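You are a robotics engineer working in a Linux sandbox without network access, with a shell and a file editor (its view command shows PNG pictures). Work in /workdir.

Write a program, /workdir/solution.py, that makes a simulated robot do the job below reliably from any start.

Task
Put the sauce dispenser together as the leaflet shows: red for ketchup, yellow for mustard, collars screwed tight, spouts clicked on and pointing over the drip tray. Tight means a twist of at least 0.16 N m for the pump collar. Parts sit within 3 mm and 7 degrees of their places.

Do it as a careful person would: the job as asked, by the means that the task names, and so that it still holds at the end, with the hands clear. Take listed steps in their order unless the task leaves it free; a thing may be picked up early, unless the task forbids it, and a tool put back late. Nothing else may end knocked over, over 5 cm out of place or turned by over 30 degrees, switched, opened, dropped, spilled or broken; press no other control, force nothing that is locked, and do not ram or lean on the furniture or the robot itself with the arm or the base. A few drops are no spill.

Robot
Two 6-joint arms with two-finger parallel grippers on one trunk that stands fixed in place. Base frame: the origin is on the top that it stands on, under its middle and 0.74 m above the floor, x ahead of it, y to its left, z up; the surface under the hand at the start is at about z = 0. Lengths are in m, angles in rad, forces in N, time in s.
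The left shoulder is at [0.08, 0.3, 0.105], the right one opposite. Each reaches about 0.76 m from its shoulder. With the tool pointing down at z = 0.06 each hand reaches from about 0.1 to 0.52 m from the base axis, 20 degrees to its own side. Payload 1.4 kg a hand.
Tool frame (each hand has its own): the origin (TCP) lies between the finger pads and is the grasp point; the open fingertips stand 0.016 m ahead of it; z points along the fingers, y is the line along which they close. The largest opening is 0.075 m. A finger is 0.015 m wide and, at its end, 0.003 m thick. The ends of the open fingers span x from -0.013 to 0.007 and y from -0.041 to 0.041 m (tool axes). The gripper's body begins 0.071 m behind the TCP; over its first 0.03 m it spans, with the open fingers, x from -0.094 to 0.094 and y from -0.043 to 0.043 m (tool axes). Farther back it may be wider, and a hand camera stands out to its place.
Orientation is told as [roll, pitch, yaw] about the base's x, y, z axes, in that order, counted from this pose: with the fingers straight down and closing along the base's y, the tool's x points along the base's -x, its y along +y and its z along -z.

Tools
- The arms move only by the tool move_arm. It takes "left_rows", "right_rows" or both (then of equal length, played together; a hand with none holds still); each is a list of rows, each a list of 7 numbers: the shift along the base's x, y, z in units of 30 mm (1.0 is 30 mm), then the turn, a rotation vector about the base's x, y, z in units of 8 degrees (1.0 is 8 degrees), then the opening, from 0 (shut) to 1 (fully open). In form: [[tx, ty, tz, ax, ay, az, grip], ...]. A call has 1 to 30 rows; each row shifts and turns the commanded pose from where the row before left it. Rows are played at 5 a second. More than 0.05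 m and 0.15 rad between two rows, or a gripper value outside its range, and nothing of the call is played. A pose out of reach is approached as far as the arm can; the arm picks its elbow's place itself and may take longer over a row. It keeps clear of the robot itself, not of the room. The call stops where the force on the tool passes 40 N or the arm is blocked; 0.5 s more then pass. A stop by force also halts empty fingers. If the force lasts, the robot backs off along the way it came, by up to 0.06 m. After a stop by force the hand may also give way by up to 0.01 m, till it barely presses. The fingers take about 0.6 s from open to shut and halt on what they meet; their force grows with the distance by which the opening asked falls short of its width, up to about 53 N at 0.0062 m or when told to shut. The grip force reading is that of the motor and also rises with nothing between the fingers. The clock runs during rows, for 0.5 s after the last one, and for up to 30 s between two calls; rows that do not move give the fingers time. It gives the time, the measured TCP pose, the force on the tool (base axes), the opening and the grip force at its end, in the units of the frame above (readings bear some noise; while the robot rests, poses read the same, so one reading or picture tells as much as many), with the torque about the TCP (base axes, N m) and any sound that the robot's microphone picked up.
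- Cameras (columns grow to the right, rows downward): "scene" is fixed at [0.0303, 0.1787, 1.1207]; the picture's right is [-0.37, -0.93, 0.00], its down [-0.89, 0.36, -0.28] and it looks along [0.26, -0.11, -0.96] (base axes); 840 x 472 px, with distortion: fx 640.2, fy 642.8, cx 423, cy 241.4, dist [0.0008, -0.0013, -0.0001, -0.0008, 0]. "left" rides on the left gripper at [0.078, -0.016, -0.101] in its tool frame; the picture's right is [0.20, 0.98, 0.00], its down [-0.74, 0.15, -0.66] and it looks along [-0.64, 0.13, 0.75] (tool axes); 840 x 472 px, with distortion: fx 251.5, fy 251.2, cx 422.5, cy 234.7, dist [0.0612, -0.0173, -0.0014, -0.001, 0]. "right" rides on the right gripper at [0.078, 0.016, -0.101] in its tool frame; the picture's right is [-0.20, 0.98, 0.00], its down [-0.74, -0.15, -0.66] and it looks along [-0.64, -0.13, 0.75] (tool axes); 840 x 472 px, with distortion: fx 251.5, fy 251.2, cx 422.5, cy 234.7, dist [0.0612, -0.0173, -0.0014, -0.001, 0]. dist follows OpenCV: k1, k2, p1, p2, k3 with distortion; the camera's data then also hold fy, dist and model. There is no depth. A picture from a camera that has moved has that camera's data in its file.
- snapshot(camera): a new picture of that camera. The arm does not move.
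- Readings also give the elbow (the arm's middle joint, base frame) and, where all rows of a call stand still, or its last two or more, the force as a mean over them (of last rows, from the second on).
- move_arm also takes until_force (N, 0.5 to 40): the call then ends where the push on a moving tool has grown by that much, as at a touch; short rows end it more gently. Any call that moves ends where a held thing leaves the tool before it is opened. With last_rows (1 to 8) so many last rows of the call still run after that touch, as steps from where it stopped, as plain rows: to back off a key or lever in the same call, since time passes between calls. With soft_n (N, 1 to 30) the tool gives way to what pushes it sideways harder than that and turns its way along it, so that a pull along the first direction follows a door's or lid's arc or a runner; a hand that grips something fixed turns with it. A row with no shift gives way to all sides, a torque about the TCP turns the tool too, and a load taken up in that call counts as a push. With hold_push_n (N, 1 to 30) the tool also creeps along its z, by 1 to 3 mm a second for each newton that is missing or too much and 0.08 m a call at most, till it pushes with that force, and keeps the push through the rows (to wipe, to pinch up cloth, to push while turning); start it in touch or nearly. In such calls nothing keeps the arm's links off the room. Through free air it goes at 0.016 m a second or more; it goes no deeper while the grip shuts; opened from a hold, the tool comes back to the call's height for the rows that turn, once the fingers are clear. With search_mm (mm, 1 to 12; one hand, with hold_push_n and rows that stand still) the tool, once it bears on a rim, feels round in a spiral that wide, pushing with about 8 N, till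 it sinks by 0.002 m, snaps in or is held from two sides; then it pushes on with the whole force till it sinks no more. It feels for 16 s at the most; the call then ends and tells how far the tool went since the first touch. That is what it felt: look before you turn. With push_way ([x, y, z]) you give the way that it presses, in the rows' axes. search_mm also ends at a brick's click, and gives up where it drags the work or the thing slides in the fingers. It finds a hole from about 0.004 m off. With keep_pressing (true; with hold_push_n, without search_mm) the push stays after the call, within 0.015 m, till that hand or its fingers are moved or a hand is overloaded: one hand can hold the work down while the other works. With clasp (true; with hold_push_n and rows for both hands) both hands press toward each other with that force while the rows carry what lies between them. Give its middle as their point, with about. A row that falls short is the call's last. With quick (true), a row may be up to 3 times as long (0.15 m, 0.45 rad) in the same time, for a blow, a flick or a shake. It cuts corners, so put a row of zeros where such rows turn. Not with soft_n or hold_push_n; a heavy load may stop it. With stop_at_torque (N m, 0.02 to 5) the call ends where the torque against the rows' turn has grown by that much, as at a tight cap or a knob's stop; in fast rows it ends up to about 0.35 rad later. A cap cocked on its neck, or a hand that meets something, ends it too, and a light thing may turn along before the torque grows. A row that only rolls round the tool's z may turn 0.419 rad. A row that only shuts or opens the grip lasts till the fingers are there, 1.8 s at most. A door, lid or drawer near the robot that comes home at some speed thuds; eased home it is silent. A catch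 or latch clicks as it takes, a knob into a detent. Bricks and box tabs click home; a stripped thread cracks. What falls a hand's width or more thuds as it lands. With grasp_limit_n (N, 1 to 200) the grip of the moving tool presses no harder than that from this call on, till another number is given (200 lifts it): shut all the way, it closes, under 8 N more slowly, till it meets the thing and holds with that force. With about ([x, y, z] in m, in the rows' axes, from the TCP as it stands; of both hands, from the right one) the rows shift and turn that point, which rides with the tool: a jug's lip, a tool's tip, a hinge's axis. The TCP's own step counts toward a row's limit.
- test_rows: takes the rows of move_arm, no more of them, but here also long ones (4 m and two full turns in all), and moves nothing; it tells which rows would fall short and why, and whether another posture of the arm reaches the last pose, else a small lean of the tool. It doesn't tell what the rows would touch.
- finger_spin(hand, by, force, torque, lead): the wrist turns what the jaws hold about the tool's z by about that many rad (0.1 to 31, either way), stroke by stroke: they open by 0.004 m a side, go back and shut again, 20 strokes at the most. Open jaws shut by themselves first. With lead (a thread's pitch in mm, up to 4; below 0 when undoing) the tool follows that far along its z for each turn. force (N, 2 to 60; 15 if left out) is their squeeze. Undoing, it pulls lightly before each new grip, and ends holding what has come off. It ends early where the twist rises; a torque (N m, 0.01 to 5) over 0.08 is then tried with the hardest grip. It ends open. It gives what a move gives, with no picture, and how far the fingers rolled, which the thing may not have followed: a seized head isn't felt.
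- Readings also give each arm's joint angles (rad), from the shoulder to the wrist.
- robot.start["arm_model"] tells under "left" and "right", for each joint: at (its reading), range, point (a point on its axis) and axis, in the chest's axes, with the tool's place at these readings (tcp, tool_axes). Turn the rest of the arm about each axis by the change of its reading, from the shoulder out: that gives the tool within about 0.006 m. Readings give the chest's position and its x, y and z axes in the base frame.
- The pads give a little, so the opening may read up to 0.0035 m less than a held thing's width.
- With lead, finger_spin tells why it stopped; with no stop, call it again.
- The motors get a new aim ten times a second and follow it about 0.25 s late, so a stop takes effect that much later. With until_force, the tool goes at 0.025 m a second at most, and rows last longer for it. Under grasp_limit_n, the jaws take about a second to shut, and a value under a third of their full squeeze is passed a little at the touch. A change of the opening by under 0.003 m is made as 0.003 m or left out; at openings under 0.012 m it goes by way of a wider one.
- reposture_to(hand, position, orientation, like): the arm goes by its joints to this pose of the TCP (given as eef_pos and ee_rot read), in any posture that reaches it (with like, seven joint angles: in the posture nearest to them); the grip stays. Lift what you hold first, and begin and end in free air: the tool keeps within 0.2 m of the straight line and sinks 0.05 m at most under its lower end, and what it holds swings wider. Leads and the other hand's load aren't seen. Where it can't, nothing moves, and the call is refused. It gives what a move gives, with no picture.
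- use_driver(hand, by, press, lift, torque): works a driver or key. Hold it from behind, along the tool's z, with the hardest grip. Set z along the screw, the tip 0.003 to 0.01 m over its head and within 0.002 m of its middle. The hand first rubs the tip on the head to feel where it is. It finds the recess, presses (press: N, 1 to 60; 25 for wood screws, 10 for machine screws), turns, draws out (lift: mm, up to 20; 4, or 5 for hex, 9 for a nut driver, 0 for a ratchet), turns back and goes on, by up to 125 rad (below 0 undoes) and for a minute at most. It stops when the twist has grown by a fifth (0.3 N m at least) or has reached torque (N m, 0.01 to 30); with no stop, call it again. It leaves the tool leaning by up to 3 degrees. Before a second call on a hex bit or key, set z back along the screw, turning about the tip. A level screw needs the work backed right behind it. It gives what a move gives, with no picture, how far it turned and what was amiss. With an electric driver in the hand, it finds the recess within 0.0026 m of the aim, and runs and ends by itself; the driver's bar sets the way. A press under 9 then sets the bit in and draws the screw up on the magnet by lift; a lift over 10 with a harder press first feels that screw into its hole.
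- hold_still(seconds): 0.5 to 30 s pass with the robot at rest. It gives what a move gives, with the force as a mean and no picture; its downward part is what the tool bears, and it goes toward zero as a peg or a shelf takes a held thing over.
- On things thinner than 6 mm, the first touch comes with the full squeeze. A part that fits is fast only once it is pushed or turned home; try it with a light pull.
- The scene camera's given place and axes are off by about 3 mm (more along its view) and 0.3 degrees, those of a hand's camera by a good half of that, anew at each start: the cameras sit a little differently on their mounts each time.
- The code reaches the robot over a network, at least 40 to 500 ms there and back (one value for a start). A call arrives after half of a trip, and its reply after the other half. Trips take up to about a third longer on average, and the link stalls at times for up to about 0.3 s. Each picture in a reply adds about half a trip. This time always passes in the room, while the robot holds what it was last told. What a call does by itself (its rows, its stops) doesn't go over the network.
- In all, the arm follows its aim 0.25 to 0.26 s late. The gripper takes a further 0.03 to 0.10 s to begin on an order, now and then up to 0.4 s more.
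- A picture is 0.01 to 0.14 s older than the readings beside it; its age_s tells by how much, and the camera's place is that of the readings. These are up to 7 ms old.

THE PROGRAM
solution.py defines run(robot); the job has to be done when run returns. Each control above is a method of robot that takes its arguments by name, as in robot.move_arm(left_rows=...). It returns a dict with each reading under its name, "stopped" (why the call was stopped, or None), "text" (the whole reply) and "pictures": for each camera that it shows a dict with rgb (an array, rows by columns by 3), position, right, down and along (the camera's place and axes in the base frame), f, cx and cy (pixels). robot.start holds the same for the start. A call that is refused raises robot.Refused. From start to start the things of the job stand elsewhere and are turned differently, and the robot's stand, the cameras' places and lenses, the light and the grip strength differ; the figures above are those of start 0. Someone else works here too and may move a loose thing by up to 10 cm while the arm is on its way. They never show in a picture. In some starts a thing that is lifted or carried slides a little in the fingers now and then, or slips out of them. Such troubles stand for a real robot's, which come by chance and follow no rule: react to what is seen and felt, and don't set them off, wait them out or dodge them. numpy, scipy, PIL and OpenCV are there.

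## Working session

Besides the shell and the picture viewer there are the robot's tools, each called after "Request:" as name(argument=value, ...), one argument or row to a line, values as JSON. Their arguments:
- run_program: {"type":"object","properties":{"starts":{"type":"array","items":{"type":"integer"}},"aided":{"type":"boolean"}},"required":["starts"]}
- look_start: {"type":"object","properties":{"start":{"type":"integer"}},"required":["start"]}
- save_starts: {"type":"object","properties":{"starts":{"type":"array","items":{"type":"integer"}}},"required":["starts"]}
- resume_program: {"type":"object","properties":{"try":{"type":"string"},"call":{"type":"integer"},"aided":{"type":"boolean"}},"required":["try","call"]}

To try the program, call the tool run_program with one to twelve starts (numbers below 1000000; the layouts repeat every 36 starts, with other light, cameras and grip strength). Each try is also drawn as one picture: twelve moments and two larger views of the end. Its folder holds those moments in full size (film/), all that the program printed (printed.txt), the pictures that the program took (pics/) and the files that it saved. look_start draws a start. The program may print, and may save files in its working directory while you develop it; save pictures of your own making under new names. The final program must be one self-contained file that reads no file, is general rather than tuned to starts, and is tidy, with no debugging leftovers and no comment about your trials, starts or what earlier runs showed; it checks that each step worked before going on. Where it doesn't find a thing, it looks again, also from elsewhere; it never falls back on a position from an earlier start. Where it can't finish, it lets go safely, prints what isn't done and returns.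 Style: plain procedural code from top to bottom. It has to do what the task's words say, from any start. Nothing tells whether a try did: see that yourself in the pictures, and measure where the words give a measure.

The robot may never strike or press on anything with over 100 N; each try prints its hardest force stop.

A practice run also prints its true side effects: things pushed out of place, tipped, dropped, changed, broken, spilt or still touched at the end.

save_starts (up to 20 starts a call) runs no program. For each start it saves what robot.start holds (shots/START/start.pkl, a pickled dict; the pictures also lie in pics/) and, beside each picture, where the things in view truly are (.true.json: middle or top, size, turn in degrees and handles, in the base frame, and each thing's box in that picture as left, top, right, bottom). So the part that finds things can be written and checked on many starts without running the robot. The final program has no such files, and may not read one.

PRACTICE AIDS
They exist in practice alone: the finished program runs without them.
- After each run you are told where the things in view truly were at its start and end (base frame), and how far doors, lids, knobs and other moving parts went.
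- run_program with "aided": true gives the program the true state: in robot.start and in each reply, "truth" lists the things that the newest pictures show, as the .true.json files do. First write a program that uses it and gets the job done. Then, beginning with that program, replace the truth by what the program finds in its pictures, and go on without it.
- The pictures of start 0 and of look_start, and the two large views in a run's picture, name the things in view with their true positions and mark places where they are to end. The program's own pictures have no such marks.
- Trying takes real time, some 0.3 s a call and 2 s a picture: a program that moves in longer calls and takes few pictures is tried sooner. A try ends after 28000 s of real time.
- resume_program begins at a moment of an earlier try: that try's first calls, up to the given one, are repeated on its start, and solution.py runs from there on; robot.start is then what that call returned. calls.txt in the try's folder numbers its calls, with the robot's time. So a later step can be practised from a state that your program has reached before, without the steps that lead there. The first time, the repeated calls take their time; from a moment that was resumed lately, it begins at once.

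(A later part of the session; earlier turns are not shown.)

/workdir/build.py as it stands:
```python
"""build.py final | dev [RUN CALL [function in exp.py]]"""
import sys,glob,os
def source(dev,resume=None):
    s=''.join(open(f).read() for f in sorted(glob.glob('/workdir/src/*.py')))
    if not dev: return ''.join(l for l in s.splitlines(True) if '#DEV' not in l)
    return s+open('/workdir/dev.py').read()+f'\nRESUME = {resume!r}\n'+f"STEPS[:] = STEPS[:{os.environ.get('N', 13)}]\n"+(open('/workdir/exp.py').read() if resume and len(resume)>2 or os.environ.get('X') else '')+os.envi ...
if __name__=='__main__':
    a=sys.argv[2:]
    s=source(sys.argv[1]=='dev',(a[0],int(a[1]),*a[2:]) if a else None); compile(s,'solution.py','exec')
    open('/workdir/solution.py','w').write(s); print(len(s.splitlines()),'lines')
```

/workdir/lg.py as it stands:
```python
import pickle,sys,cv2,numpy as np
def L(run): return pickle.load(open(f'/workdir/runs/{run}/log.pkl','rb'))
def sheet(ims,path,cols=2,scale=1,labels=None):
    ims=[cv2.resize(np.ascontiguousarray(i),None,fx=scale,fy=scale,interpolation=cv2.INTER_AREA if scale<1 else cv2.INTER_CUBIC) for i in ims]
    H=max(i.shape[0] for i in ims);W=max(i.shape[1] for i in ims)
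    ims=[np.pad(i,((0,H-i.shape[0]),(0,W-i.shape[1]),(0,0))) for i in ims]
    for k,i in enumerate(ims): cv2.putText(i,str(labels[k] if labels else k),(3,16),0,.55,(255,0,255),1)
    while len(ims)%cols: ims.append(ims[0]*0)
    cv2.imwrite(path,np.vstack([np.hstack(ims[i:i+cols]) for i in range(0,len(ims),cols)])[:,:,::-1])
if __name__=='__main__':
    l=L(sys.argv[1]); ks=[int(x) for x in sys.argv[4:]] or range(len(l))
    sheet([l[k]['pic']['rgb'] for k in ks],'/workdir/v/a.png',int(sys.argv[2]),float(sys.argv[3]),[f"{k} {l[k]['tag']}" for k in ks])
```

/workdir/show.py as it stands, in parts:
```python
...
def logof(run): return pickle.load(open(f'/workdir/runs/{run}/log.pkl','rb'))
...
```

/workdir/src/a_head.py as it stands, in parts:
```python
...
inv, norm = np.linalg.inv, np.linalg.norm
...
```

Request:
run_program(
  starts=[154,155,156,157,158,159,160,161,162],
  aided=true,
)

```text
start 154: the program ran to its end; ended at 5939 s after 2861 calls; force stops 0; side effects: none; picture: runs/054_start154/film.png
truly, at the start (base frame, m): sauce dispenser middle [0.303, 0.05, 0.052], turned -178.0 degrees; drip tray middle [0.519, 0.19, 0.011], turned -96.0 degrees; pump barrel middle [0.48, 0.028, 0.049], turned 20.0 degrees; valve ball middle [0.527, -0.142, 0.01], turned -170.0 degrees; pump spring middle [0.336, 0.281, 0.02], turned -175.0 degrees; pump plunger middle [0.548, -0.263, 0.04], turned 65.0 degrees; pump barrel middle [0.465, -0.131, 0.049], turned -110.0 degrees; valve ball middle [0.236, -0.185, 0.01], turned -29.0 degrees; pump spring middle [0.559, -0.069, 0.02], turned -20.0 degrees; pump plunger middle [0.36, 0.333, 0.04], turned 44.0 degrees; pump collar middle [0.533, 0.435, 0.02], turned 53.0 degrees; pump spout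 middle [0.236, 0.228, 0.015], turned 165.0 degrees; pump collar middle [0.367, -0.253, 0.02], turned -113.0 degrees; pump spout middle [0.406, -0.452, 0.015], turned 106.0 degrees; ball rest middle [0.48, -0.26, 0.007], turned -90.0 degrees; leaflet middle [0.702, 0.061, 0.133], turned -89.0 degrees
truly, at the end (base frame, m): sauce dispenser middle [0.303, 0.05, 0.052], turned -178.0 degrees; drip tray middle [0.519, 0.19, 0.011], turned -96.0 degrees; pump barrel middle [0.48, 0.028, 0.049], turned 20.0 degrees; valve ball middle [0.529, -0.149, 0.01], turned -172.0 degrees; pump spring middle [0.299, 0.013, 0.103], turned -93.0 degrees; pump plunger middle [0.548, -0.263, 0.04], turned 65.0 degrees; pump barrel middle [0.277, -0.319, 0.021], turned 32.0 degrees; valve ball middle [0.236, -0.185, 0.01], turned -29.0 degrees; pump spring middle [0.559, -0.069, 0.02], turned -20.0 degrees; pump plunger middle [0.36, 0.333, 0.04], turned 44.0 degrees; pump collar middle [0.533, 0.435, 0.02], turned 53.0 degrees; pump spout middle [0.236, 0.228, 0.015], turned 165.0 degrees; pump collar middle [0.367, -0.253, 0.02], turned -113.0 degrees; pump spout middle [0.347, -0.097, 0.015], turned 135.0 degrees
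barrel True 68
barrel True 32
spout True 39
spout True 36
spring True 38
Setback: no hand can reach the spring
Setback: no hand can reach the spring
Setback: no hand can reach the spring
Setback: no hand can reach the spring
Setback: no hand can bring the spring to its place
Setback: no hand can reach the spring
Setback: no hand can reach the spring
Setback: no hand can reach the spring
Setback: no hand can reach the spring
Setback: no hand can bring the spring to its place
Setback: no hand can reach the spring
Setback: no hand can reach the spring
Setback: no hand can reach the spring
Setback: no hand can reach the spring
Setback: no hand can bring the spring to its place
Setback: no hand can reach the spring
Setback: no hand can reach the spring
Setback: no hand can reach the spring
Setback: no hand can reach the spring
Setback: no hand can bring the spring to its place
Setback: no hand can reach the spring
Setback: no hand can reach the spring
Setback: no hand can reach the spring
Setback: no hand can reach the spring
Setback: no hand can bring the spring to its place
Setback: no hand can reach the spring
Setback: no hand can reach the spring
Setback: no hand can reach the spring
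Setback: no hand can reach the spring
Setback: no hand can bring the spring to its place
Setback: no hand can reach the spring
Setback: no hand can reach the spring
Setback: no hand can reach the spring
Setback: no hand can reach the spring
Setback: no hand can bring the spring to its place
Setback: no hand can reach the spring
Setback: no hand can reach the spring
Setback: no hand can reach the spring
Setback: no hand can reach the spring
Setback: no hand can bring the spring to its place
spring False 2414
Not done: tray (front), barrel (red), barrel (yellow), ball (red), ball (yellow), spring (red), spring (yellow), plunger (red), plunger (yellow), collar (red), collar (yellow), spout (red), spout (yellow)

start 155: the program ran to its end; ended at 2828 s after 1292 calls; force stops 0; side effects: none; picture: runs/054_start155/film.png
truly, at the start (base frame, m): sauce dispenser middle [0.236, 0.123, 0.052], turned -77.0 degrees; drip tray middle [0.461, 0.403, 0.011], turned -44.0 degrees; pump barrel middle [0.376, 0.561, 0.049], turned 171.0 degrees; valve ball middle [0.365, -0.091, 0.01], turned 157.0 degrees; pump spring middle [0.433, 0.096, 0.02], turned -88.0 degrees; pump plunger middle [0.38, 0.004, 0.04], turned -81.0 degrees; pump barrel middle [0.422, 0.248, 0.049], turned -114.0 degrees; valve ball middle [0.525, -0.123, 0.01], turned -25.0 degrees; pump spring middle [0.461, 0.014, 0.02], turned -135.0 degrees; pump plunger middle [0.547, 0.242, 0.04], turned 130.0 degrees; pump collar middle [0.21, 0.348, 0.02], turned 76.0 degrees; pump spout middle [0.507, 0.113, 0.015], turned 18.0 degrees; pump collar middle [0.528, -0.275, 0.02], turned 18.0 degrees; pump spout middle [0.328, -0.169, 0.015], turned -94.0 degrees; ball rest middle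 [0.48, -0.16, 0.007], turned -90.0 degrees; leaflet middle [0.71, 0.168, 0.133], turned -87.0 degrees
truly, at the end (base frame, m): sauce dispenser middle [0.236, 0.123, 0.052], turned -77.0 degrees; drip tray middle [0.461, 0.403, 0.011], turned -44.0 degrees; pump barrel middle [0.376, 0.561, 0.049], turned 171.0 degrees; valve ball middle [0.349, 0.004, 0.01], turned 168.0 degrees; pump spring middle [0.33, 0.067, 0.11], turned -111.0 degrees; pump plunger middle [0.384, 0.012, 0.04], turned -79.0 degrees; pump barrel middle [0.32, 0.359, 0.021], turned -94.0 degrees; valve ball middle [0.525, -0.123, 0.01], turned -25.0 degrees; pump spring middle [0.461, 0.014, 0.02], turned -135.0 degrees; pump plunger middle [0.557, 0.244, 0.04], turned 128.0 degrees; pump collar middle [0.21, 0.348, 0.02], turned 76.0 degrees; pump spout middle [0.51, 0.113, 0.015], turned 27.0 degrees; pump collar middle [0.528, -0.275, 0.02], turned 18.0 degrees; pump spout middle [0.138, -0.052, 0.015], turned -134.0 degrees
barrel True 42
barrel True 52
spout True 146
spout True 88
Setback: the spring is no longer where it was
Setback: the spring is no longer where it was
Setback: the spring is no longer where it was
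Setback: the spring has been moved
Setback: the spring is no longer where it was
Setback: no hand can reach the spring
Setback: the spring is no longer where it was
Setback: the spring is no longer where it was
Setback: the spring has been moved
Setback: the spring is no longer where it was
spring False 685
Not done: tray (front), barrel (red), barrel (yellow), ball (red), ball (yellow), spring (red), spring (yellow), plunger (red), plunger (yellow), collar (red), collar (yellow), spout (red), spout (yellow)

start 156: the program ran to its end; ended at 7222 s after 3559 calls; force stops 0; side effects: none; picture: runs/054_start156/film.png
truly, at the start (base frame, m): sauce dispenser middle [0.37, 0.139, 0.052], turned -136.0 degrees; drip tray middle [0.607, 0.249, 0.011], turned -141.0 degrees; pump barrel middle [0.523, 0.315, 0.049], turned 131.0 degrees; valve ball middle [0.384, -0.035, 0.01], turned 93.0 degrees; pump spring middle [0.33, 0.328, 0.02], turned 47.0 degrees; pump plunger middle [0.114, -0.197, 0.04], turned -47.0 degrees; pump barrel middle [0.539, 0.111, 0.049], turned 22.0 degrees; valve ball middle [0.262, -0.047, 0.01], turned 40.0 degrees; pump spring middle [0.293, -0.236, 0.02], turned 150.0 degrees; pump plunger middle [0.591, 0.377, 0.04], turned 66.0 degrees; pump collar middle [0.827, 0.363, 0.02], turned -65.0 degrees; pump spout middle [0.459, 0.438, 0.015], turned -145.0 degrees; pump collar middle [0.188, -0.084, 0.02], turned 40.0 degrees; pump spout middle [0.025, -0.151, 0.015], turned -54.0 degrees; ball rest middle [0.262, -0.134, 0.007], turned -135.0 degrees; yellow mustard refill middle [0.198, -0.552, 0.13], turned -130.0 degrees
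truly, at the end (base frame, m): sauce dispenser middle [0.37, 0.139, 0.052], turned -136.0 degrees; drip tray middle [0.32, 0.44, 0.011], turned -135.0 degrees; pump barrel middle [0.439, 0.31, 0.021], turned 117.0 degrees; valve ball middle [0.384, -0.035, 0.01], turned 93.0 degrees; pump spring middle [0.368, 0.225, 0.021], turned 58.0 degrees; pump plunger middle [0.279, -0.319, 0.04], turned -15.0 degrees; pump barrel middle [0.526, 0.031, 0.021], turned 141.0 degrees; valve ball middle [0.262, -0.047, 0.01], turned 40.0 degrees; pump spring middle [0.293, -0.236, 0.02], turned 150.0 degrees; pump plunger middle [0.591, 0.377, 0.04], turned 66.0 degrees; pump collar middle [0.827, 0.363, 0.02], turned -65.0 degrees; pump spout middle [0.459, 0.438, 0.015], turned -145.0 degrees; pump collar middle [0.362, -0.201, 0.02], turned 25.0 degrees; pump spout middle [0.013, -0.174, 0.015], turned 104.0 degrees; yellow mustard refill middle [0.198, -0.552, 0.13], turned -130.0 degrees
barrel True 94
Setback: the barrel has been moved
Setback: the barrel has been moved
barrel True 260
Setback: no free way for the arm
Setback: the hand can't get to the spout
Setback: no free way for the arm
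Setback: the hand can't get to the spout
Setback: the hand can't get to the spout
Setback: no free way for the arm
Setback: the hand can't get to the spout
Setback: no free way for the arm
Setback: the hand can't get to the spout
Setback: no free way for the arm
Setback: the hand can't get to the spout
Setback: the spout has been moved
Setback: no free way for the arm
Setback: the hand can't get to the spout
spout False 527
Setback: no hand can reach the spring
Setback: no hand can bring the spring to its place
Setback: the tray has been moved
Setback: the fingers missed the spring
Setback: the fingers missed the spring
Setback: the fingers missed the spring
Setback: the fingers missed the spring
Setback: the fingers missed the spring
Setback: no hand can bring the spring to its place
Setback: the fingers missed the spring
Setback: the fingers missed the spring
Setback: the fingers missed the spring
Setback: no hand can bring the spring to its place
Setback: the spring has been moved
Setback: the fingers missed the spring
Setback: no hand can bring the spring to its place
Setback: the spring has been moved
Setback: the spring has been moved
Setback: no hand can bring the spring to its place
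Setback: the fingers missed the spring
Setback: no hand can reach the spring
Setback: the spring is no longer where it was
spring False 2497
Not done: tray (front), barrel (red), barrel (yellow), ball (red), ball (yellow), spring (red), spring (yellow), plunger (red), plunger (yellow), collar (red), collar (yellow), spout (red), spout (yellow)

start 157: the program ran to its end; ended at 6375 s after 2894 calls; force stops 0; side effects: none; picture: runs/054_start157/film.png
truly, at the start (base frame, m): sauce dispenser middle [0.368, 0.162, 0.052], turned 102.0 degrees; drip tray middle [0.562, 0.437, 0.011], turned -156.0 degrees; pump barrel middle [0.545, 0.025, 0.049], turned -135.0 degrees; valve ball middle [0.367, -0.109, 0.01], turned 134.0 degrees; pump spring middle [0.548, 0.324, 0.02], turned 75.0 degrees; pump plunger middle [0.525, -0.063, 0.04], turned -55.0 degrees; pump barrel middle [0.249, -0.248, 0.049], turned -73.0 degrees; valve ball middle [0.524, -0.235, 0.01], turned 123.0 degrees; pump spring middle [0.421, -0.003, 0.02], turned 25.0 degrees; pump plunger middle [0.388, 0.346, 0.04], turned 179.0 degrees; pump collar middle [0.325, 0.482, 0.02], turned -41.0 degrees; pump spout middle [0.243, 0.375, 0.015], turned 55.0 degrees; pump collar middle [0.403, -0.253, 0.02], turned -118.0 degrees; pump spout middle [0.277, -0.052, 0.015], turned -114.0 degrees; ball rest middle [0.48, -0.16, 0.007], turned -90.0 degrees; leaflet middle [0.698, 0.142, 0.133], turned -90.0 degrees
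truly, at the end (base frame, m): sauce dispenser middle [0.368, 0.162, 0.052], turned 102.0 degrees; drip tray middle [0.562, 0.437, 0.011], turned -156.0 degrees; pump barrel middle [0.545, 0.025, 0.049], turned -135.0 degrees; valve ball middle [0.367, -0.109, 0.01], turned 134.0 degrees; pump spring middle [0.548, 0.324, 0.02], turned 75.0 degrees; pump plunger middle [0.525, -0.063, 0.04], turned -55.0 degrees; pump barrel middle [0.153, -0.167, 0.021], turned -100.0 degrees; valve ball middle [0.524, -0.235, 0.01], turned 123.0 degrees; pump spring middle [0.421, -0.003, 0.02], turned 25.0 degrees; pump plunger middle [0.388, 0.346, 0.04], turned 179.0 degrees; pump collar middle [0.2, 0.003, 0.02], turned -76.0 degrees; pump spout middle [0.243, 0.375, 0.015], turned 55.0 degrees; pump collar middle [0.404, -0.254, 0.02], turned -117.0 degrees; pump spout middle [0.357, 0.136, 0.105], turned 79.0 degrees
barrel True 53
barrel True 70
spout True 35
Setback: no hand can reach the spout
Setback: no hand can reach the spout
Setback: no hand can reach the spout
Setback: no hand can reach the spout
Setback: no hand can bring the spout to its place
Setback: no hand can reach the spout
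Setback: no hand can reach the spout
Setback: no hand can reach the spout
Setback: no hand can reach the spout
Setback: no hand can bring the spout to its place
Setback: no hand can reach the spout
Setback: no hand can reach the spout
Setback: no hand can reach the spout
Setback: no hand can reach the spout
Setback: no hand can bring the spout to its place
Setback: no hand can reach the spout
Setback: no hand can reach the spout
Setback: no hand can reach the spout
Setback: no hand can reach the spout
Setback: no hand can bring the spout to its place
Setback: no hand can reach the spout
Setback: no hand can reach the spout
Setback: no hand can reach the spout
Setback: no hand can reach the spout
Setback: no hand can bring the spout to its place
Setback: no hand can reach the spout
Setback: no hand can reach the spout
Setback: no hand can reach the spout
Setback: no hand can reach the spout
Setback: no hand can bring the spout to its place
Setback: no hand can reach the spout
Setback: no hand can reach the spout
Setback: no hand can reach the spout
Setback: no hand can reach the spout
Setback: no hand can bring the spout to its place
Setback: no hand can reach the spout
Setback: no hand can reach the spout
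Setback: no hand can reach the spout
Setback: no hand can reach the spout
Setback: no hand can bring the spout to its place
spout False 2413
collar True 39
collar True 36
Not done: tray (front), barrel (red), barrel (yellow), ball (red), ball (yellow), spring (red), spring (yellow), plunger (red), plunger (yellow), collar (red), collar (yellow), spout (red), spout (yellow)

start 158: the program ran to its end; ended at 3412 s after 1448 calls; force stops 0; side effects: none; picture: runs/054_start158/film.png
truly, at the start (base frame, m): sauce dispenser middle [0.359, 0.03, 0.052], turned -90.0 degrees; drip tray middle [0.54, 0.182, 0.011], turned -84.0 degrees; pump barrel middle [0.489, 0.003, 0.049], turned 81.0 degrees; valve ball middle [0.571, -0.119, 0.01], turned 106.0 degrees; pump spring middle [0.47, 0.196, 0.02], turned -125.0 degrees; pump plunger middle [0.233, -0.052, 0.04], turned -12.0 degrees; pump barrel middle [0.333, -0.186, 0.049], turned -49.0 degrees; valve ball middle [0.367, -0.121, 0.01], turned -34.0 degrees; pump spring middle [0.635, -0.26, 0.02], turned -66.0 degrees; pump plunger middle [0.408, 0.351, 0.04], turned -32.0 degrees; pump collar middle [0.35, 0.252, 0.02], turned 117.0 degrees; pump spout middle [0.597, 0.473, 0.015], turned 124.0 degrees; pump collar middle [0.399, -0.304, 0.02], turned -170.0 degrees; pump spout middle [0.195, 0.052, 0.015], turned 158.0 degrees; ball rest middle [0.48, -0.26, 0.007], turned -90.0 degrees; leaflet middle [0.714, 0.054, 0.133], turned -91.0 degrees
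truly, at the end (base frame, m): sauce dispenser middle [0.359, 0.03, 0.052], turned -90.0 degrees; drip tray middle [0.54, 0.182, 0.011], turned -84.0 degrees; pump barrel middle [0.489, 0.003, 0.049], turned 81.0 degrees; valve ball middle [0.571, -0.119, 0.01], turned 106.0 degrees; pump spring middle [0.47, 0.196, 0.02], turned -125.0 degrees; pump plunger middle [0.23, -0.051, 0.04], turned -12.0 degrees; pump barrel middle [0.281, -0.314, 0.021], turned -34.0 degrees; valve ball middle [0.765, -0.221, 0.01], turned -89.0 degrees; pump spring middle [0.637, -0.263, 0.02], turned -68.0 degrees; pump plunger middle [0.413, 0.027, 0.13], turned -73.0 degrees; pump collar middle [0.35, 0.252, 0.02], turned 117.0 degrees; pump spout middle [0.281, 0.323, 0.015], turned 3.0 degrees; pump collar middle [0.399, -0.304, 0.02], turned -170.0 degrees; pump spout middle [0.19, 0.049, 0.015], turned 155.0 degrees
barrel True 45
barrel True 63
Setback: no hand can bring the spout to its place
Setback: the hand can't get to the spout
Setback: the hand can't get to the spout
Setback: the hand can't get to the spout
Setback: the hand can't get to the spout
spout True 300
spout True 93
plunger True 38
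Setback: the plunger is nowhere to be seen
Setback: the plunger is nowhere to be seen
Setback: the plunger is nowhere to be seen
Setback: the plunger is nowhere to be seen
Setback: the plunger is nowhere to be seen
Setback: the plunger is nowhere to be seen
Setback: the plunger is nowhere to be seen
Setback: the plunger is nowhere to be seen
plunger False 643
Not done: tray (front), barrel (red), barrel (yellow), ball (red), ball (yellow), spring (red), spring (yellow), plunger (red), plunger (yellow), collar (red), collar (yellow), spout (red), spout (yellow)

start 159: the program ran to its end; ended at 2530 s after 1396 calls; force stops 0; side effects: none; picture: runs/054_start159/film.png
truly, at the start (base frame, m): sauce dispenser middle [0.299, -0.12, 0.052], turned 84.0 degrees; drip tray middle [0.521, 0.118, 0.011], turned -88.0 degrees; pump barrel middle [0.461, -0.159, 0.049], turned -178.0 degrees; valve ball middle [0.404, -0.492, 0.01], turned 168.0 degrees; pump spring middle [0.163, -0.085, 0.02], turned -27.0 degrees; pump plunger middle [0.256, -0.381, 0.04], turned 98.0 degrees; pump barrel middle [0.509, -0.295, 0.049], turned 75.0 degrees; valve ball middle [0.304, -0.31, 0.01], turned 109.0 degrees; pump spring middle [0.544, -0.173, 0.02], turned -124.0 degrees; pump plunger middle [0.475, -0.055, 0.04], turned 39.0 degrees; pump collar middle [0.361, 0.16, 0.02], turned -154.0 degrees; pump spout middle [0.112, 0.125, 0.015], turned -121.0 degrees; pump collar middle [0.394, -0.318, 0.02], turned -142.0 degrees; pump spout middle [0.579, -0.459, 0.015], turned 64.0 degrees; ball rest middle [0.48, -0.46, 0.007], turned -90.0 degrees; leaflet middle [0.715, -0.133, 0.133], turned -94.0 degrees
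truly, at the end (base frame, m): sauce dispenser middle [0.299, -0.12, 0.052], turned 84.0 degrees; drip tray middle [0.521, 0.118, 0.011], turned -88.0 degrees; pump barrel middle [0.325, 0.077, 0.049], turned 6.0 degrees; valve ball middle [0.404, -0.492, 0.01], turned 168.0 degrees; pump spring middle [0.163, -0.085, 0.02], turned -27.0 degrees; pump plunger middle [0.256, -0.381, 0.04], turned 98.0 degrees; pump barrel middle [0.509, -0.295, 0.049], turned 75.0 degrees; valve ball middle [0.304, -0.31, 0.01], turned 109.0 degrees; pump spring middle [0.544, -0.173, 0.02], turned -124.0 degrees; pump plunger middle [0.275, -0.057, 0.06], turned 23.0 degrees; pump collar middle [0.361, 0.16, 0.02], turned -154.0 degrees; pump spout middle [0.187, 0.059, 0.015], turned 135.0 degrees; pump collar middle [0.394, -0.318, 0.02], turned -142.0 degrees; pump spout middle [0.579, -0.459, 0.015], turned 64.0 degrees; ball rest middle [0.48, -0.46, 0.007], turned -90.0 degrees
barrel True 40
barrel True 63
Setback: the spout has been moved
Setback: the spout has been moved
spout True 135
Setback: no hand can bring the spout to its place
Setback: no hand can bring the spout to its place
spout True 335
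Setback: the plunger is nowhere to be seen
Setback: the plunger is nowhere to be seen
Setback: the plunger is nowhere to be seen
Setback: the plunger is nowhere to be seen
Setback: the plunger is nowhere to be seen
Setback: the plunger is nowhere to be seen
Setback: the plunger is nowhere to be seen
Setback: the plunger is nowhere to be seen
plunger False 590
Not done: tray (front), barrel (red), barrel (yellow), ball (red), ball (yellow), spring (red), spring (yellow), plunger (red), plunger (yellow), collar (red), collar (yellow), spout (red), spout (yellow)

start 160: the program ran to its end; ended at 1122 s after 569 calls; force stops 0; side effects: none; picture: runs/054_start160/film.png
truly, at the start (base frame, m): sauce dispenser middle [0.376, 0.042, 0.052], turned -89.0 degrees; drip tray middle [0.645, 0.323, 0.011], turned -165.0 degrees; pump barrel middle [0.177, 0.091, 0.049], turned -10.0 degrees; valve ball middle [0.534, 0.08, 0.01], turned -78.0 degrees; pump spring middle [0.428, -0.152, 0.02], turned -8.0 degrees; pump plunger middle [0.475, -0.357, 0.04], turned 74.0 degrees; pump barrel middle [0.408, -0.244, 0.049], turned 0.0 degrees; valve ball middle [0.564, -0.208, 0.01], turned -180.0 degrees; pump spring middle [0.505, -0.001, 0.02], turned -80.0 degrees; pump plunger middle [0.35, 0.249, 0.04], turned -152.0 degrees; pump collar middle [0.401, 0.382, 0.02], turned -167.0 degrees; pump spout middle [0.271, 0.281, 0.015], turned 23.0 degrees; pump collar middle [0.191, -0.029, 0.02], turned -10.0 degrees; pump spout middle [0.269, -0.246, 0.015], turned 4.0 degrees; ball rest middle [0.48, -0.26, 0.007], turned -90.0 degrees; leaflet middle [0.707, -0.02, 0.133], turned -95.0 degrees
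truly, at the end (base frame, m): sauce dispenser middle [0.376, 0.042, 0.052], turned -89.0 degrees; drip tray middle [0.645, 0.323, 0.011], turned -165.0 degrees; pump barrel middle [0.241, 0.439, 0.021], turned 46.0 degrees; valve ball middle [0.534, 0.08, 0.01], turned -78.0 degrees; pump spring middle [0.429, -0.152, 0.02], turned -8.0 degrees; pump plunger middle [0.475, -0.357, 0.04], turned 74.0 degrees; pump barrel middle [0.408, -0.244, 0.049], turned 0.0 degrees; valve ball middle [0.564, -0.208, 0.01], turned -180.0 degrees; pump spring middle [0.505, -0.001, 0.02], turned -80.0 degrees; pump plunger middle [0.35, 0.249, 0.04], turned -152.0 degrees; pump collar middle [0.358, 0.359, 0.02], turned -138.0 degrees; pump spout middle [0.271, 0.281, 0.015], turned 23.0 degrees; pump collar middle [0.188, -0.033, 0.02], turned -12.0 degrees; pump spout middle [0.125, 0.084, 0.015], turned -89.0 degrees
barrel True 39
barrel True 53
spout True 40
spout True 119
collar True 38
collar True 34
Not done: tray (front), barrel (red), barrel (yellow), ball (red), ball (yellow), spring (red), spring (yellow), plunger (red), plunger (yellow), collar (red), collar (yellow), spout (red), spout (yellow)

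start 161: the program ran to its end; ended at 2239 s after 1022 calls; force stops 0; side effects: none; picture: runs/054_start161/film.png
truly, at the start (base frame, m): sauce dispenser middle [0.359, 0.03, 0.052], turned -90.0 degrees; drip tray middle [0.541, 0.234, 0.011], turned -76.0 degrees; pump barrel middle [0.557, 0.474, 0.049], turned -1.0 degrees; valve ball middle [0.353, -0.146, 0.01], turned 11.0 degrees; pump spring middle [0.196, 0.329, 0.02], turned 39.0 degrees; pump plunger middle [0.553, -0.039, 0.04], turned 7.0 degrees; pump barrel middle [0.212, -0.075, 0.049], turned -37.0 degrees; valve ball middle [0.559, 0.049, 0.01], turned 53.0 degrees; pump spring middle [0.481, 0.028, 0.02], turned 9.0 degrees; pump plunger middle [0.402, 0.36, 0.04], turned -97.0 degrees; pump collar middle [0.323, 0.321, 0.02], turned -65.0 degrees; pump spout middle [0.233, 0.203, 0.015], turned -100.0 degrees; pump collar middle [0.179, -0.167, 0.02], turned 4.0 degrees; pump spout middle [0.538, -0.128, 0.015], turned 37.0 degrees; ball rest middle [0.48, -0.26, 0.007], turned -90.0 degrees; leaflet middle [0.709, 0.084, 0.133], turned -92.0 degrees
truly, at the end (base frame, m): sauce dispenser middle [0.359, 0.03, 0.052], turned -90.0 degrees; drip tray middle [0.541, 0.234, 0.011], turned -76.0 degrees; pump barrel middle [0.557, 0.474, 0.049], turned -1.0 degrees; valve ball middle [0.353, -0.146, 0.01], turned 11.0 degrees; pump spring middle [0.196, 0.329, 0.02], turned 39.0 degrees; pump plunger middle [0.553, -0.039, 0.04], turned 7.0 degrees; pump barrel middle [0.276, -0.281, 0.021], turned -92.0 degrees; valve ball middle [0.559, 0.049, 0.01], turned 53.0 degrees; pump spring middle [0.481, 0.028, 0.02], turned 9.0 degrees; pump plunger middle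 [0.402, 0.36, 0.04], turned -97.0 degrees; pump collar middle [0.316, 0.318, 0.02], turned -134.0 degrees; pump spout middle [0.293, 0.109, 0.019], turned 16.0 degrees; pump collar middle [0.179, -0.168, 0.02], turned 5.0 degrees; pump spout middle [0.538, -0.128, 0.015], turned 37.0 degrees
barrel True 38
barrel True 40
spout True 38
Setback: the spout is nowhere to be seen
Setback: the spout is nowhere to be seen
Setback: the spout is nowhere to be seen
Setback: the spout is nowhere to be seen
Setback: the spout is nowhere to be seen
Setback: the spout is nowhere to be seen
Setback: the spout is nowhere to be seen
Setback: the spout is nowhere to be seen
spout False 605
collar True 63
collar True 34
Not done: tray (front), barrel (red), barrel (yellow), ball (red), ball (yellow), spring (red), spring (yellow), plunger (red), plunger (yellow), collar (red), collar (yellow), spout (red), spout (yellow)

start 162: the program ran to its end; ended at 1867 s after 799 calls; force stops 0; side effects: sw ball0 on the floor; picture: runs/054_start162/film.png
truly, at the start (base frame, m): sauce dispenser middle [0.369, 0.126, 0.052], turned -89.0 degrees; drip tray middle [0.497, 0.544, 0.011], turned 98.0 degrees; pump barrel middle [0.571, 0.216, 0.049], turned -44.0 degrees; valve ball middle [0.387, -0.06, 0.01], turned -150.0 degrees; pump spring middle [0.328, -0.037, 0.02], turned -28.0 degrees; pump plunger middle [0.388, -0.222, 0.04], turned 161.0 degrees; pump barrel middle [0.531, 0.063, 0.049], turned 60.0 degrees; valve ball middle [0.567, -0.139, 0.01], turned -17.0 degrees; pump spring middle [0.232, 0.106, 0.02], turned -91.0 degrees; pump plunger middle [0.393, 0.355, 0.04], turned -130.0 degrees; pump collar middle [0.281, 0.568, 0.02], turned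 51.0 degrees; pump spout middle [0.242, 0.314, 0.015], turned 132.0 degrees; pump collar middle [0.484, -0.313, 0.02], turned -109.0 degrees; pump spout middle [0.274, -0.094, 0.015], turned -1.0 degrees; ball rest middle [0.48, -0.16, 0.007], turned -90.0 degrees; yellow mustard refill middle [0.73, -0.5, 0.13], turned -85.0 degrees
truly, at the end (base frame, m): sauce dispenser middle [0.369, 0.126, 0.052], turned -89.0 degrees; drip tray middle [0.497, 0.544, 0.011], turned 98.0 degrees; pump barrel middle [0.571, 0.216, 0.049], turned -44.0 degrees; pump spring middle [0.34, -0.033, 0.02], turned -19.0 degrees; pump plunger middle [0.39, -0.224, 0.04], turned 164.0 degrees; pump barrel middle [0.197, 0.213, 0.021], turned -28.0 degrees; valve ball middle [0.567, -0.139, 0.01], turned -17.0 degrees; pump spring middle [0.23, 0.106, 0.02], turned -96.0 degrees; pump plunger middle [0.393, 0.355, 0.04], turned -130.0 degrees; pump collar middle [0.242, -0.033, 0.028], turned -125.0 degrees; pump spout middle [0.242, 0.314, 0.015], turned 132.0 degrees; pump collar middle [0.484, -0.313, 0.02], turned -109.0 degrees; pump spout middle [0.136, -0.05, 0.015], turned -133.0 degrees
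barrel True 75
barrel True 35
spout True 72
spout True 117
collar True 119
collar True 90
Not done: tray (front), barrel (red), barrel (yellow), ball (red), ball (yellow), spring (red), spring (yellow), plunger (red), plunger (yellow), collar (red), collar (yellow), spout (red), spout (yellow)
```

```bash
cd /workdir; for d in runs/054_*; do echo "== $(basename $d) $(tail -n1 $d/dbg.txt)"; grep "DROP\|lies\|RESULT\|DRAG\|dragged" $d/dbg.txt | sed -E 's/array//g; s/ +/ /g; s/pump //; s/^\[([0-9]+) [0-9]+s\]/\1/' | awk '/DROP/{printf "\n%s z=%s",$3,$NF; next} /lies/{sub(/^[0-9]+ lies /,""); printf " -> %s",$0; next} /DRAG/{printf " D"; next} /dragged/{printf "d"; next} {printf " %s %s",$4,$5}' | cut -c1-150; echo; done
```

```text
== 054_start154 [2861 5939s] cpu 889 rss 494

barrel z=0.099] -> ('barrel', [0.478, -0.132, 0.021], 100.0, 86, [-0.013, 0.055]) ok 68
barrel z=0.097] -> ('barrel', [0.347, -0.373, 0.021], 37.0, 86, [-0.014, 0.056]) ok 32
spout z=] -> ('spout', [0.461, -0.146, 0.015], 140.0, 0, [0.0, 0.03]) ok 39
spout z=0.104] -> ('spout', [0.464, -0.11, 0.015], 138.0, 0, [0.0, 0.03]) ok 36
spring z=0.063] -> ('spring', [0.275, 0.248, 0.013], -124.0, 90, [-0.003, 0.029]) ok 38
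spring z=0.226] -> ('spring', [0.299, 0.013, 0.103], -93.0, 90, [0.086, 0.121]) FAILED 2414

== 054_start155 [1292 2828s] cpu 336 rss 445

barrel z=0.093] -> ('barrel', [0.467, 0.114, 0.021], -130.0, 86, [-0.012, 0.055]) ok 42
barrel z=0.154] -> ('barrel', [0.527, 0.234, 0.021], -168.0, 86, [-0.014, 0.057]) ok 52
spout z=0.071] -> ('spout', [0.327, -0.168, 0.015], 62.0, 180, [0.0, 0.03]) ok 146
spout z=0.077] -> ('spout', [0.162, -0.048, 0.015], -145.0, 0, [0.0, 0.03]) ok 88
spring z=0.144] -> ('spring', [0.33, 0.067, 0.11], -111.0, 0, [0.09, 0.13]) D FAILED 685

== 054_start156 [3559 7222s] cpu 1006 rss 520

barrel z=0.144] -> ('barrel', [0.368, 0.231, 0.029], 117.0, 88, [0.003, 0.054]) ok 94
barrel z=0.124] -> ('barrel', [0.328, 0.201, 0.028], -91.0, 82, [-0.01, 0.066]) ok 260
spout z=0.175] -> ('spout', [0.013, -0.174, 0.015], 104.0, 180, [0.0, 0.03]) FAILED 527
spring z=0.134] -> ('spring', [0.365, 0.225, 0.021], 41.0, 76, [0.001, 0.042]) Dd Dd Dd Dd Dd D D D Dd D D D Dd D Dd Dd D D D D Dd Dd D FAILED 2497

== 054_start157 [2894 6375s] cpu 1687 rss 477

barrel z=0.162] -> ('barrel', [0.344, -0.022, 0.021], 5.0, 86, [-0.014, 0.056]) ok 53
barrel z=0.209] -> ('barrel', [0.134, -0.221, 0.021], -5.0, 86, [-0.014, 0.056]) ok 70
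spout z=0.079] -> ('spout', [0.245, -0.055, 0.015], 34.0, 0, [0.0, 0.03]) ok 35
spout z=0.165] -> ('spout', [0.355, 0.139, 0.105], 80.0, 0, [0.09, 0.12]) FAILED 2413
collar z=0.174] -> ('collar', [0.527, 0.286, 0.02], 49.0, 0, [0.0, 0.04]) ok 39
collar z=0.163] -> ('collar', [0.545, 0.237, 0.02], -18.0, 0, [0.0, 0.04]) ok 36

== 054_start158 [1443 3411s] cpu 443 rss 444

barrel z=0.124] -> ('barrel', [0.315, -0.137, 0.021], -96.0, 86, [-0.007, 0.049]) ok 45
barrel z=0.129] -> ('barrel', [0.237, -0.252, 0.021], -118.0, 86, [-0.008, 0.05]) ok 63
spout z=0.119] -> ('spout', [0.221, 0.15, 0.015], 169.0, 180, [0.0, 0.03]) ok 300
spout z=0.196] -> ('spout', [0.253, 0.003, 0.015], -159.0, 180, [0.0, 0.03]) ok 93
plunger z=0.083] -> ('plunger', [0.416, 0.285, 0.011], 65.0, 96, [-0.011, 0.033]) ok 38
plunger z=0.186] -> ('plunger', [0.413, 0.027, 0.13], -73.0, 0, [0.09, 0.17]) FAILED 643

== 054_start159 [1396 2530s] cpu 387 rss 440

barrel z=0.104] -> ('barrel', [0.424, -0.009, 0.021], -2.0, 86, [-0.012, 0.054]) ok 40
barrel z=0.148] -> ('barrel', [0.41, -0.073, 0.025], -98.0, 81, [-0.011, 0.06]) ok 63
spout z=] -> ('spout', [0.078, 0.154, 0.012], -148.0, 90, [-0.013, 0.037]) ok 135
spout z=0.106] -> ('spout', [0.193, 0.2, 0.015], -4.0, 180, [0.0, 0.03]) ok 335
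plunger z=0.141] -> ('plunger', [0.275, -0.057, 0.06], 23.0, 0, [0.02, 0.1]) FAILED 590

== 054_start160 [569 1122s] cpu 141 rss 451

barrel z=0.069] -> ('barrel', [0.227, 0.079, 0.049], -6.0, 0, [0.0, 0.097]) ok 39
barrel z=0.049] -> ('barrel', [0.271, 0.022, 0.021], -170.0, 86, [-0.011, 0.053]) ok 53
spout z=0.129] -> ('spout', [0.37, -0.204, 0.015], -14.0, 0, [0.0, 0.03]) ok 40
spout z=0.139] -> ('spout', [0.275, -0.132, 0.012], 155.0, 90, [-0.013, 0.037]) ok 119
collar z=0.128] -> ('collar', [0.454, 0.217, 0.02], 169.0, 0, [0.0, 0.04]) ok 38
collar z=0.092] -> ('collar', [0.465, 0.236, 0.02], 169.0, 0, [0.0, 0.04]) ok 34

== 054_start161 [1022 2239s] cpu 880 rss 452

barrel z=] -> ('barrel', [0.207, -0.047, 0.021], -86.0, 86, [-0.015, 0.057]) ok 38
barrel z=0.081] -> ('barrel', [0.169, -0.08, 0.021], 44.0, 86, [-0.011, 0.054]) ok 40
spout z=0.113] -> ('spout', [0.271, 0.174, 0.015], -97.0, 0, [0.0, 0.03]) ok 38
spout z=0.159] -> ('spout', [0.293, 0.109, 0.019], 16.0, 103, [-0.007, 0.045]) FAILED 605
collar z=0.162] -> ('collar', [0.4, 0.237, 0.02], 115.0, 180, [0.0, 0.04]) ok 63
collar z=0.067] -> ('collar', [0.309, 0.289, 0.02], -134.0, 0, [0.0, 0.04]) ok 34

== 054_start162 [799 1867s] cpu 214 rss 453

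barrel z=0.148] -> ('barrel', [0.524, 0.066, 0.021], 97.0, 86, [-0.011, 0.053]) ok 75
barrel z=0.114] -> ('barrel', [0.254, 0.046, 0.021], -23.0, 86, [-0.013, 0.056]) ok 35
spout z=0.117] -> ('spout', [0.314, -0.079, 0.012], -84.0, 90, [-0.013, 0.037]) ok 72
spout z=0.148] -> ('spout', [0.503, -0.043, 0.012], -17.0, 90, [-0.013, 0.037]) ok 117
collar z=0.119] -> ('collar', [0.394, 0.437, 0.02], 52.0, 180, [0.0, 0.04]) ok 119
collar z=0.072] -> ('collar', [0.395, -0.155, 0.028], -92.0, 103, [-0.015, 0.071]) ok 90
```

```bash
cd /workdir && cat > t16.py <<'E'
from show import *
import re
for d in sorted(glob.glob('runs/0[2-5]*')):
    if not os.path.exists(d+'/dbg.txt'): continue
    txt=open(d+'/dbg.txt').read()
    if 'held thing left' not in txt: continue
    try: lg=logof(d[5:])
    except Exception as e: continue
    calls=lg['calls']; lines=txt.split('\n')
    first=int(re.match(r'\[(\d+)',lines[0]).group(1)); off=0 if not lg.get('first') else None
    if off is None: continue
    for i,l in enumerate(lines):
        if 'held thing left' in l:
            n=int(re.match(r'\[(\d+)',l).group(1)); hand='left' if '(left hand)' in l else 'right'
            pk=[x for x in lines[:i] if 'PICK' in x][-1]; kind=pk.split()[3]; n0=int(re.match(r'\[(\d+)',pk).group(1))
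            ok=[c for c in calls if isinstance(c[2],dict)]
            p=np.array(ok[n][2][hand+'_eef_pos'])
            lifted=[int(re.match(r'\[(\d+)',x).group(1)) for x in lines[:i] if 'lifted' in x]; nl=lifted[-1] if lifted and lifted[-1]>n0 else None
            p0=np.array(ok[nl][2][hand+'_eef_pos']) if nl else p
            disp=[t for t in ok[0][2]['truth'] if 'dispenser' in t['name']][0]['centre']
            print(d[5:],kind,'calls after lift',n-nl if nl else None,'moved %.2f'%norm(p-p0),'z %.2f'%p[2],'from disp %.2f'%norm((p-disp)[:2]))
E
python3 t16.py; python3 show.py 054_start154 | tr ' ' '\n' | awk -F: '$1>440 && $1<480' | tr '\n' ' '; grep -n "DROP" runs/054_start15[4578]/dbg.txt runs/054_start161/dbg.txt | cut -c1-70 | grep -v barrel
```

```text
021_start6 tray calls after lift None moved 0.00 z 0.06 from disp 0.31
450:scene 455:scene 462:around 465:around 470:around 474:around 479:around runs/054_start154/dbg.txt:89:[251 428s] DROP spout [ 0.415 -0.2    0.1
runs/054_start154/dbg.txt:107:[297 502s] DROP spout [ 0.41  -0.126  0.
runs/054_start154/dbg.txt:130:[394 666s] DROP spring [0.323 0.21  0.06
runs/054_start154/dbg.txt:140:[439 728s] DROP spring [0.263 0.015 0.22
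runs/054_start155/dbg.txt:82:[243 490s] DROP spout [ 0.369 -0.111  0.0
runs/054_start155/dbg.txt:123:[396 801s] DROP spout [ 0.207 -0.115  0.
runs/054_start155/dbg.txt:145:[600 1242s] DROP spring [0.328 0.066 0.1
runs/054_start157/dbg.txt:102:[315 554s] DROP spout [ 0.205 -0.017  0.
runs/054_start157/dbg.txt:115:[357 621s] DROP spout [0.322 0.141 0.165
runs/054_start157/dbg.txt:195:[2792 6216s] DROP collar [0.382 0.154 0.
runs/054_start157/dbg.txt:204:[2838 6285s] DROP collar [0.396 0.12  0.
runs/054_start158/dbg.txt:100:[293 650s] DROP spout [0.302 0.143 0.119
runs/054_start158/dbg.txt:240:[600 1276s] DROP spout [ 0.34  -0.001  0
runs/054_start158/dbg.txt:286:[747 1581s] DROP plunger [0.447 0.267 0.
runs/054_start158/dbg.txt:298:[792 1678s] DROP plunger [0.4   0.001 0.
runs/054_start161/dbg.txt:81:[226 401s] DROP spout [0.307 0.169 0.113]
runs/054_start161/dbg.txt:96:[271 473s] DROP spout [0.327 0.127 0.159]
runs/054_start161/dbg.txt:112:[897 2032s] DROP collar [0.399 0.15  0.1
runs/054_start161/dbg.txt:131:[967 2165s] DROP collar [0.334 0.308 0.0Traceback (most recent call last):
  File "/workdir/t16.py", line 19, in <module>
    p0=np.array(ok[nl][2][hand+'_eef_pos']) if nl else p
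                ~~~~~~~~~^^^^^^^^^^^^^^^^^
KeyError: 'right_eef_pos'
```

```bash
cd /workdir && cp -r src old/src_054 && wc -l src/* && cat src/k_job*
```

```text
    74 src/a_head.py
   176 src/b_shapes.py
   112 src/c_arm.py
   166 src/d_motion.py
   251 src/e_sight.py
   151 src/f_plan.py
   331 src/g_find.py
   156 src/h_calib.py
   271 src/i_grasp.py
   799 src/j_handle.py
   169 src/k_job.py
  2656 total


# ---------------------------------------------------------------- the job

STEPS = [("tray", "front")] + [(kind, place) for kind in ("barrel", "ball", "spring", "plunger", "collar", "spout")
                               for place in ("red", "yellow")]


def still_missing():
    return [thing for thing in S.missing if thing.kind != "rest"]


def scene_views():
    """Pictures of the scene camera with the arms parked in two ways, so that they hide nothing in both."""
    views = []
    for swing in (-0.15, 1.0):
        for hand in SIDE:
            park(hand, (swing, swing + 0.3, swing - 0.3))
        views.append(look("scene"))
        mark("scene", views[-1])  #DEV
    return views


def look_around(views):
    """Takes pictures with the hand cameras, a few at a time, till all that is missing shows clearly."""
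    stations = telling_lookouts(views)
    for _ in range(5):
        if not still_missing():
            return
        for hand, q in islice(stations, 3):
            if park(OTHER[hand]):
                views += pictures_from(hand, [q], 1)
                mark("around", views[-1])  #DEV
        update_map(views, 1.0)
    update_map(views)


def map_afresh(views, things):
    """Looks again for the given things, now that the cameras' places are better known, and for all that is missing."""
    for thing in largest_first(things):
        lose(thing, may_lie=False)
        look_for(views, thing)
    update_map(views)
    map_room(views)
    log("MAP", [(t.kind, terr(t)) for t in S.things if terr(t) is None or norm(terr(t)[:2]) > 7], "missing", [t.kind for t in S.missing])  #DEV


def survey():
    """Maps the table and calibrates the arms: roughly from afar, then well from near the dispenser."""
    views = [view_of("scene", S.robot.start["pictures"]["scene"])]
    for hand in SIDE:
        travel(hand, np.r_[S.q[hand][0], TUCKED[1:]])
    views += scene_views()
    map_afresh(views, [])
    calibrate(views, panorama)
    map_afresh(views, loose())
    if not loose("dispenser"):
        look_around(views)
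    need(loose("dispenser"), "the dispenser is nowhere to be seen")
    calibrate(views, lambda hand: lookouts(hand, middle_of(S.dispenser)))
    map_afresh(views, loose("ball") + loose("spring"))
    look_around(views)
    map_room(views)
    for view in views:  #DEV
        mark("survey", view)  #DEV


def find_again():
    """Looks for what has gone missing, from above and from close by."""
    views = scene_views()
    look_around(views)
    for thing in S.missing:
        thing.sought = True
    return views


def parts_for(kind, place):
    return [thing for thing in loose(kind) if thing.colour in (None, place)]


def look_harder(views, kind, place):
    """Seeks a part in each picture by itself, as pictures that disagree blur a small thing; at last also where it was ruled out."""
    for ghosts in (S.ghosts, []):
        S.ghosts = ghosts
        for some in (views, views[:2], *([view] for view in views)):
            for thing in [thing for thing in S.missing if thing.kind == kind and thing.colour in (None, place)][:1]:
                look_for(some, thing)
            if parts_for(kind, place):
                return


def bring(kind, place):
    """Picks up a part for the place, by way of a spot on the table if need be. Gives the hand that has it."""
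    for _ in range(4):
        views = [look("scene")]
        forget_moved(views)
        if any(thing.kind in (kind, "dispenser") or not thing.sought for thing in still_missing()):
            views = find_again()
        if not parts_for(kind, place):
            look_harder(views, kind, place)
        need(parts_for(kind, place), f"the {kind} is nowhere to be seen")
        need(loose("dispenser"), "the dispenser is nowhere to be seen")
        S.slack = {hand: np.eye(4) for hand in SIDE}
        plan = plan_move(parts_for(kind, place), place)
        if not np.isfinite(plan.cost):
            if not attempt(drag, plan.thing):
                bar(None, plan.thing)
            lose(plan.thing)
            continue
        pick(plan)
        if plan.direct:
            return plan.hand
        set_down(plan.hand, plan.goal)
    raise Setback(f"no hand can bring the {kind} to its place")


def recover():
    """Leaves both hands empty and clear of things."""
    for hand in SIDE:
        thing = S.held[hand]
        if thing and holding(hand):
            attempt(put_aside, hand)
        if S.held[hand]:
            let_go(hand)
            over_its_place = S.plan and S.plan.direct and norm((thing.T - S.plan.goal)[:2, 3]) < 12 * MM
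            if over_its_place and thing.kind not in ("tray", *SHINY):  # it has most likely fallen in
                thing.T = S.plan.goal
            else:
                lose(thing)
        elif clearance(hand, S.q[hand][None], S.opening[hand])[0] < 15 * MM:
            set_grip(hand, S.opening[hand] + 15 * MM * (S.grip[hand] == 0))
            back_off(hand)


def do_step(kind, place):
    if not fitted(kind, place):
        fit(bring(kind, place), place)
    if kind == "collar":
        screw_down(place)
    if kind == "spout":
        aim_spouts()


def carry_out(kind, place):
    """Does one step. After a setback it is tried again, by preference with another hold."""
    S.failed = []
    for _ in range(8):
        S.plan = None
        if attempt(do_step, kind, place):
            log("DONE", kind, place)  #DEV
            return True
        S.failed += [S.plan] if S.plan else []
        attempt(recover)
    return False


def run(robot):
    begin(robot)
    steps = list(STEPS)
    if attempt(survey):
        checkpoint(steps)  #DEV
        while steps and carry_out(*steps[0]):
            steps.pop(0)
            if not steps and not fitted(*STEPS[0]):
                steps.append(STEPS[0])
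            checkpoint(steps)  #DEV
    for hand in SIDE:
        park(hand)
    print("Not done: " + ", ".join(f"{kind} ({place})" for kind, place in steps) if steps else "The dispenser is put together.")
```

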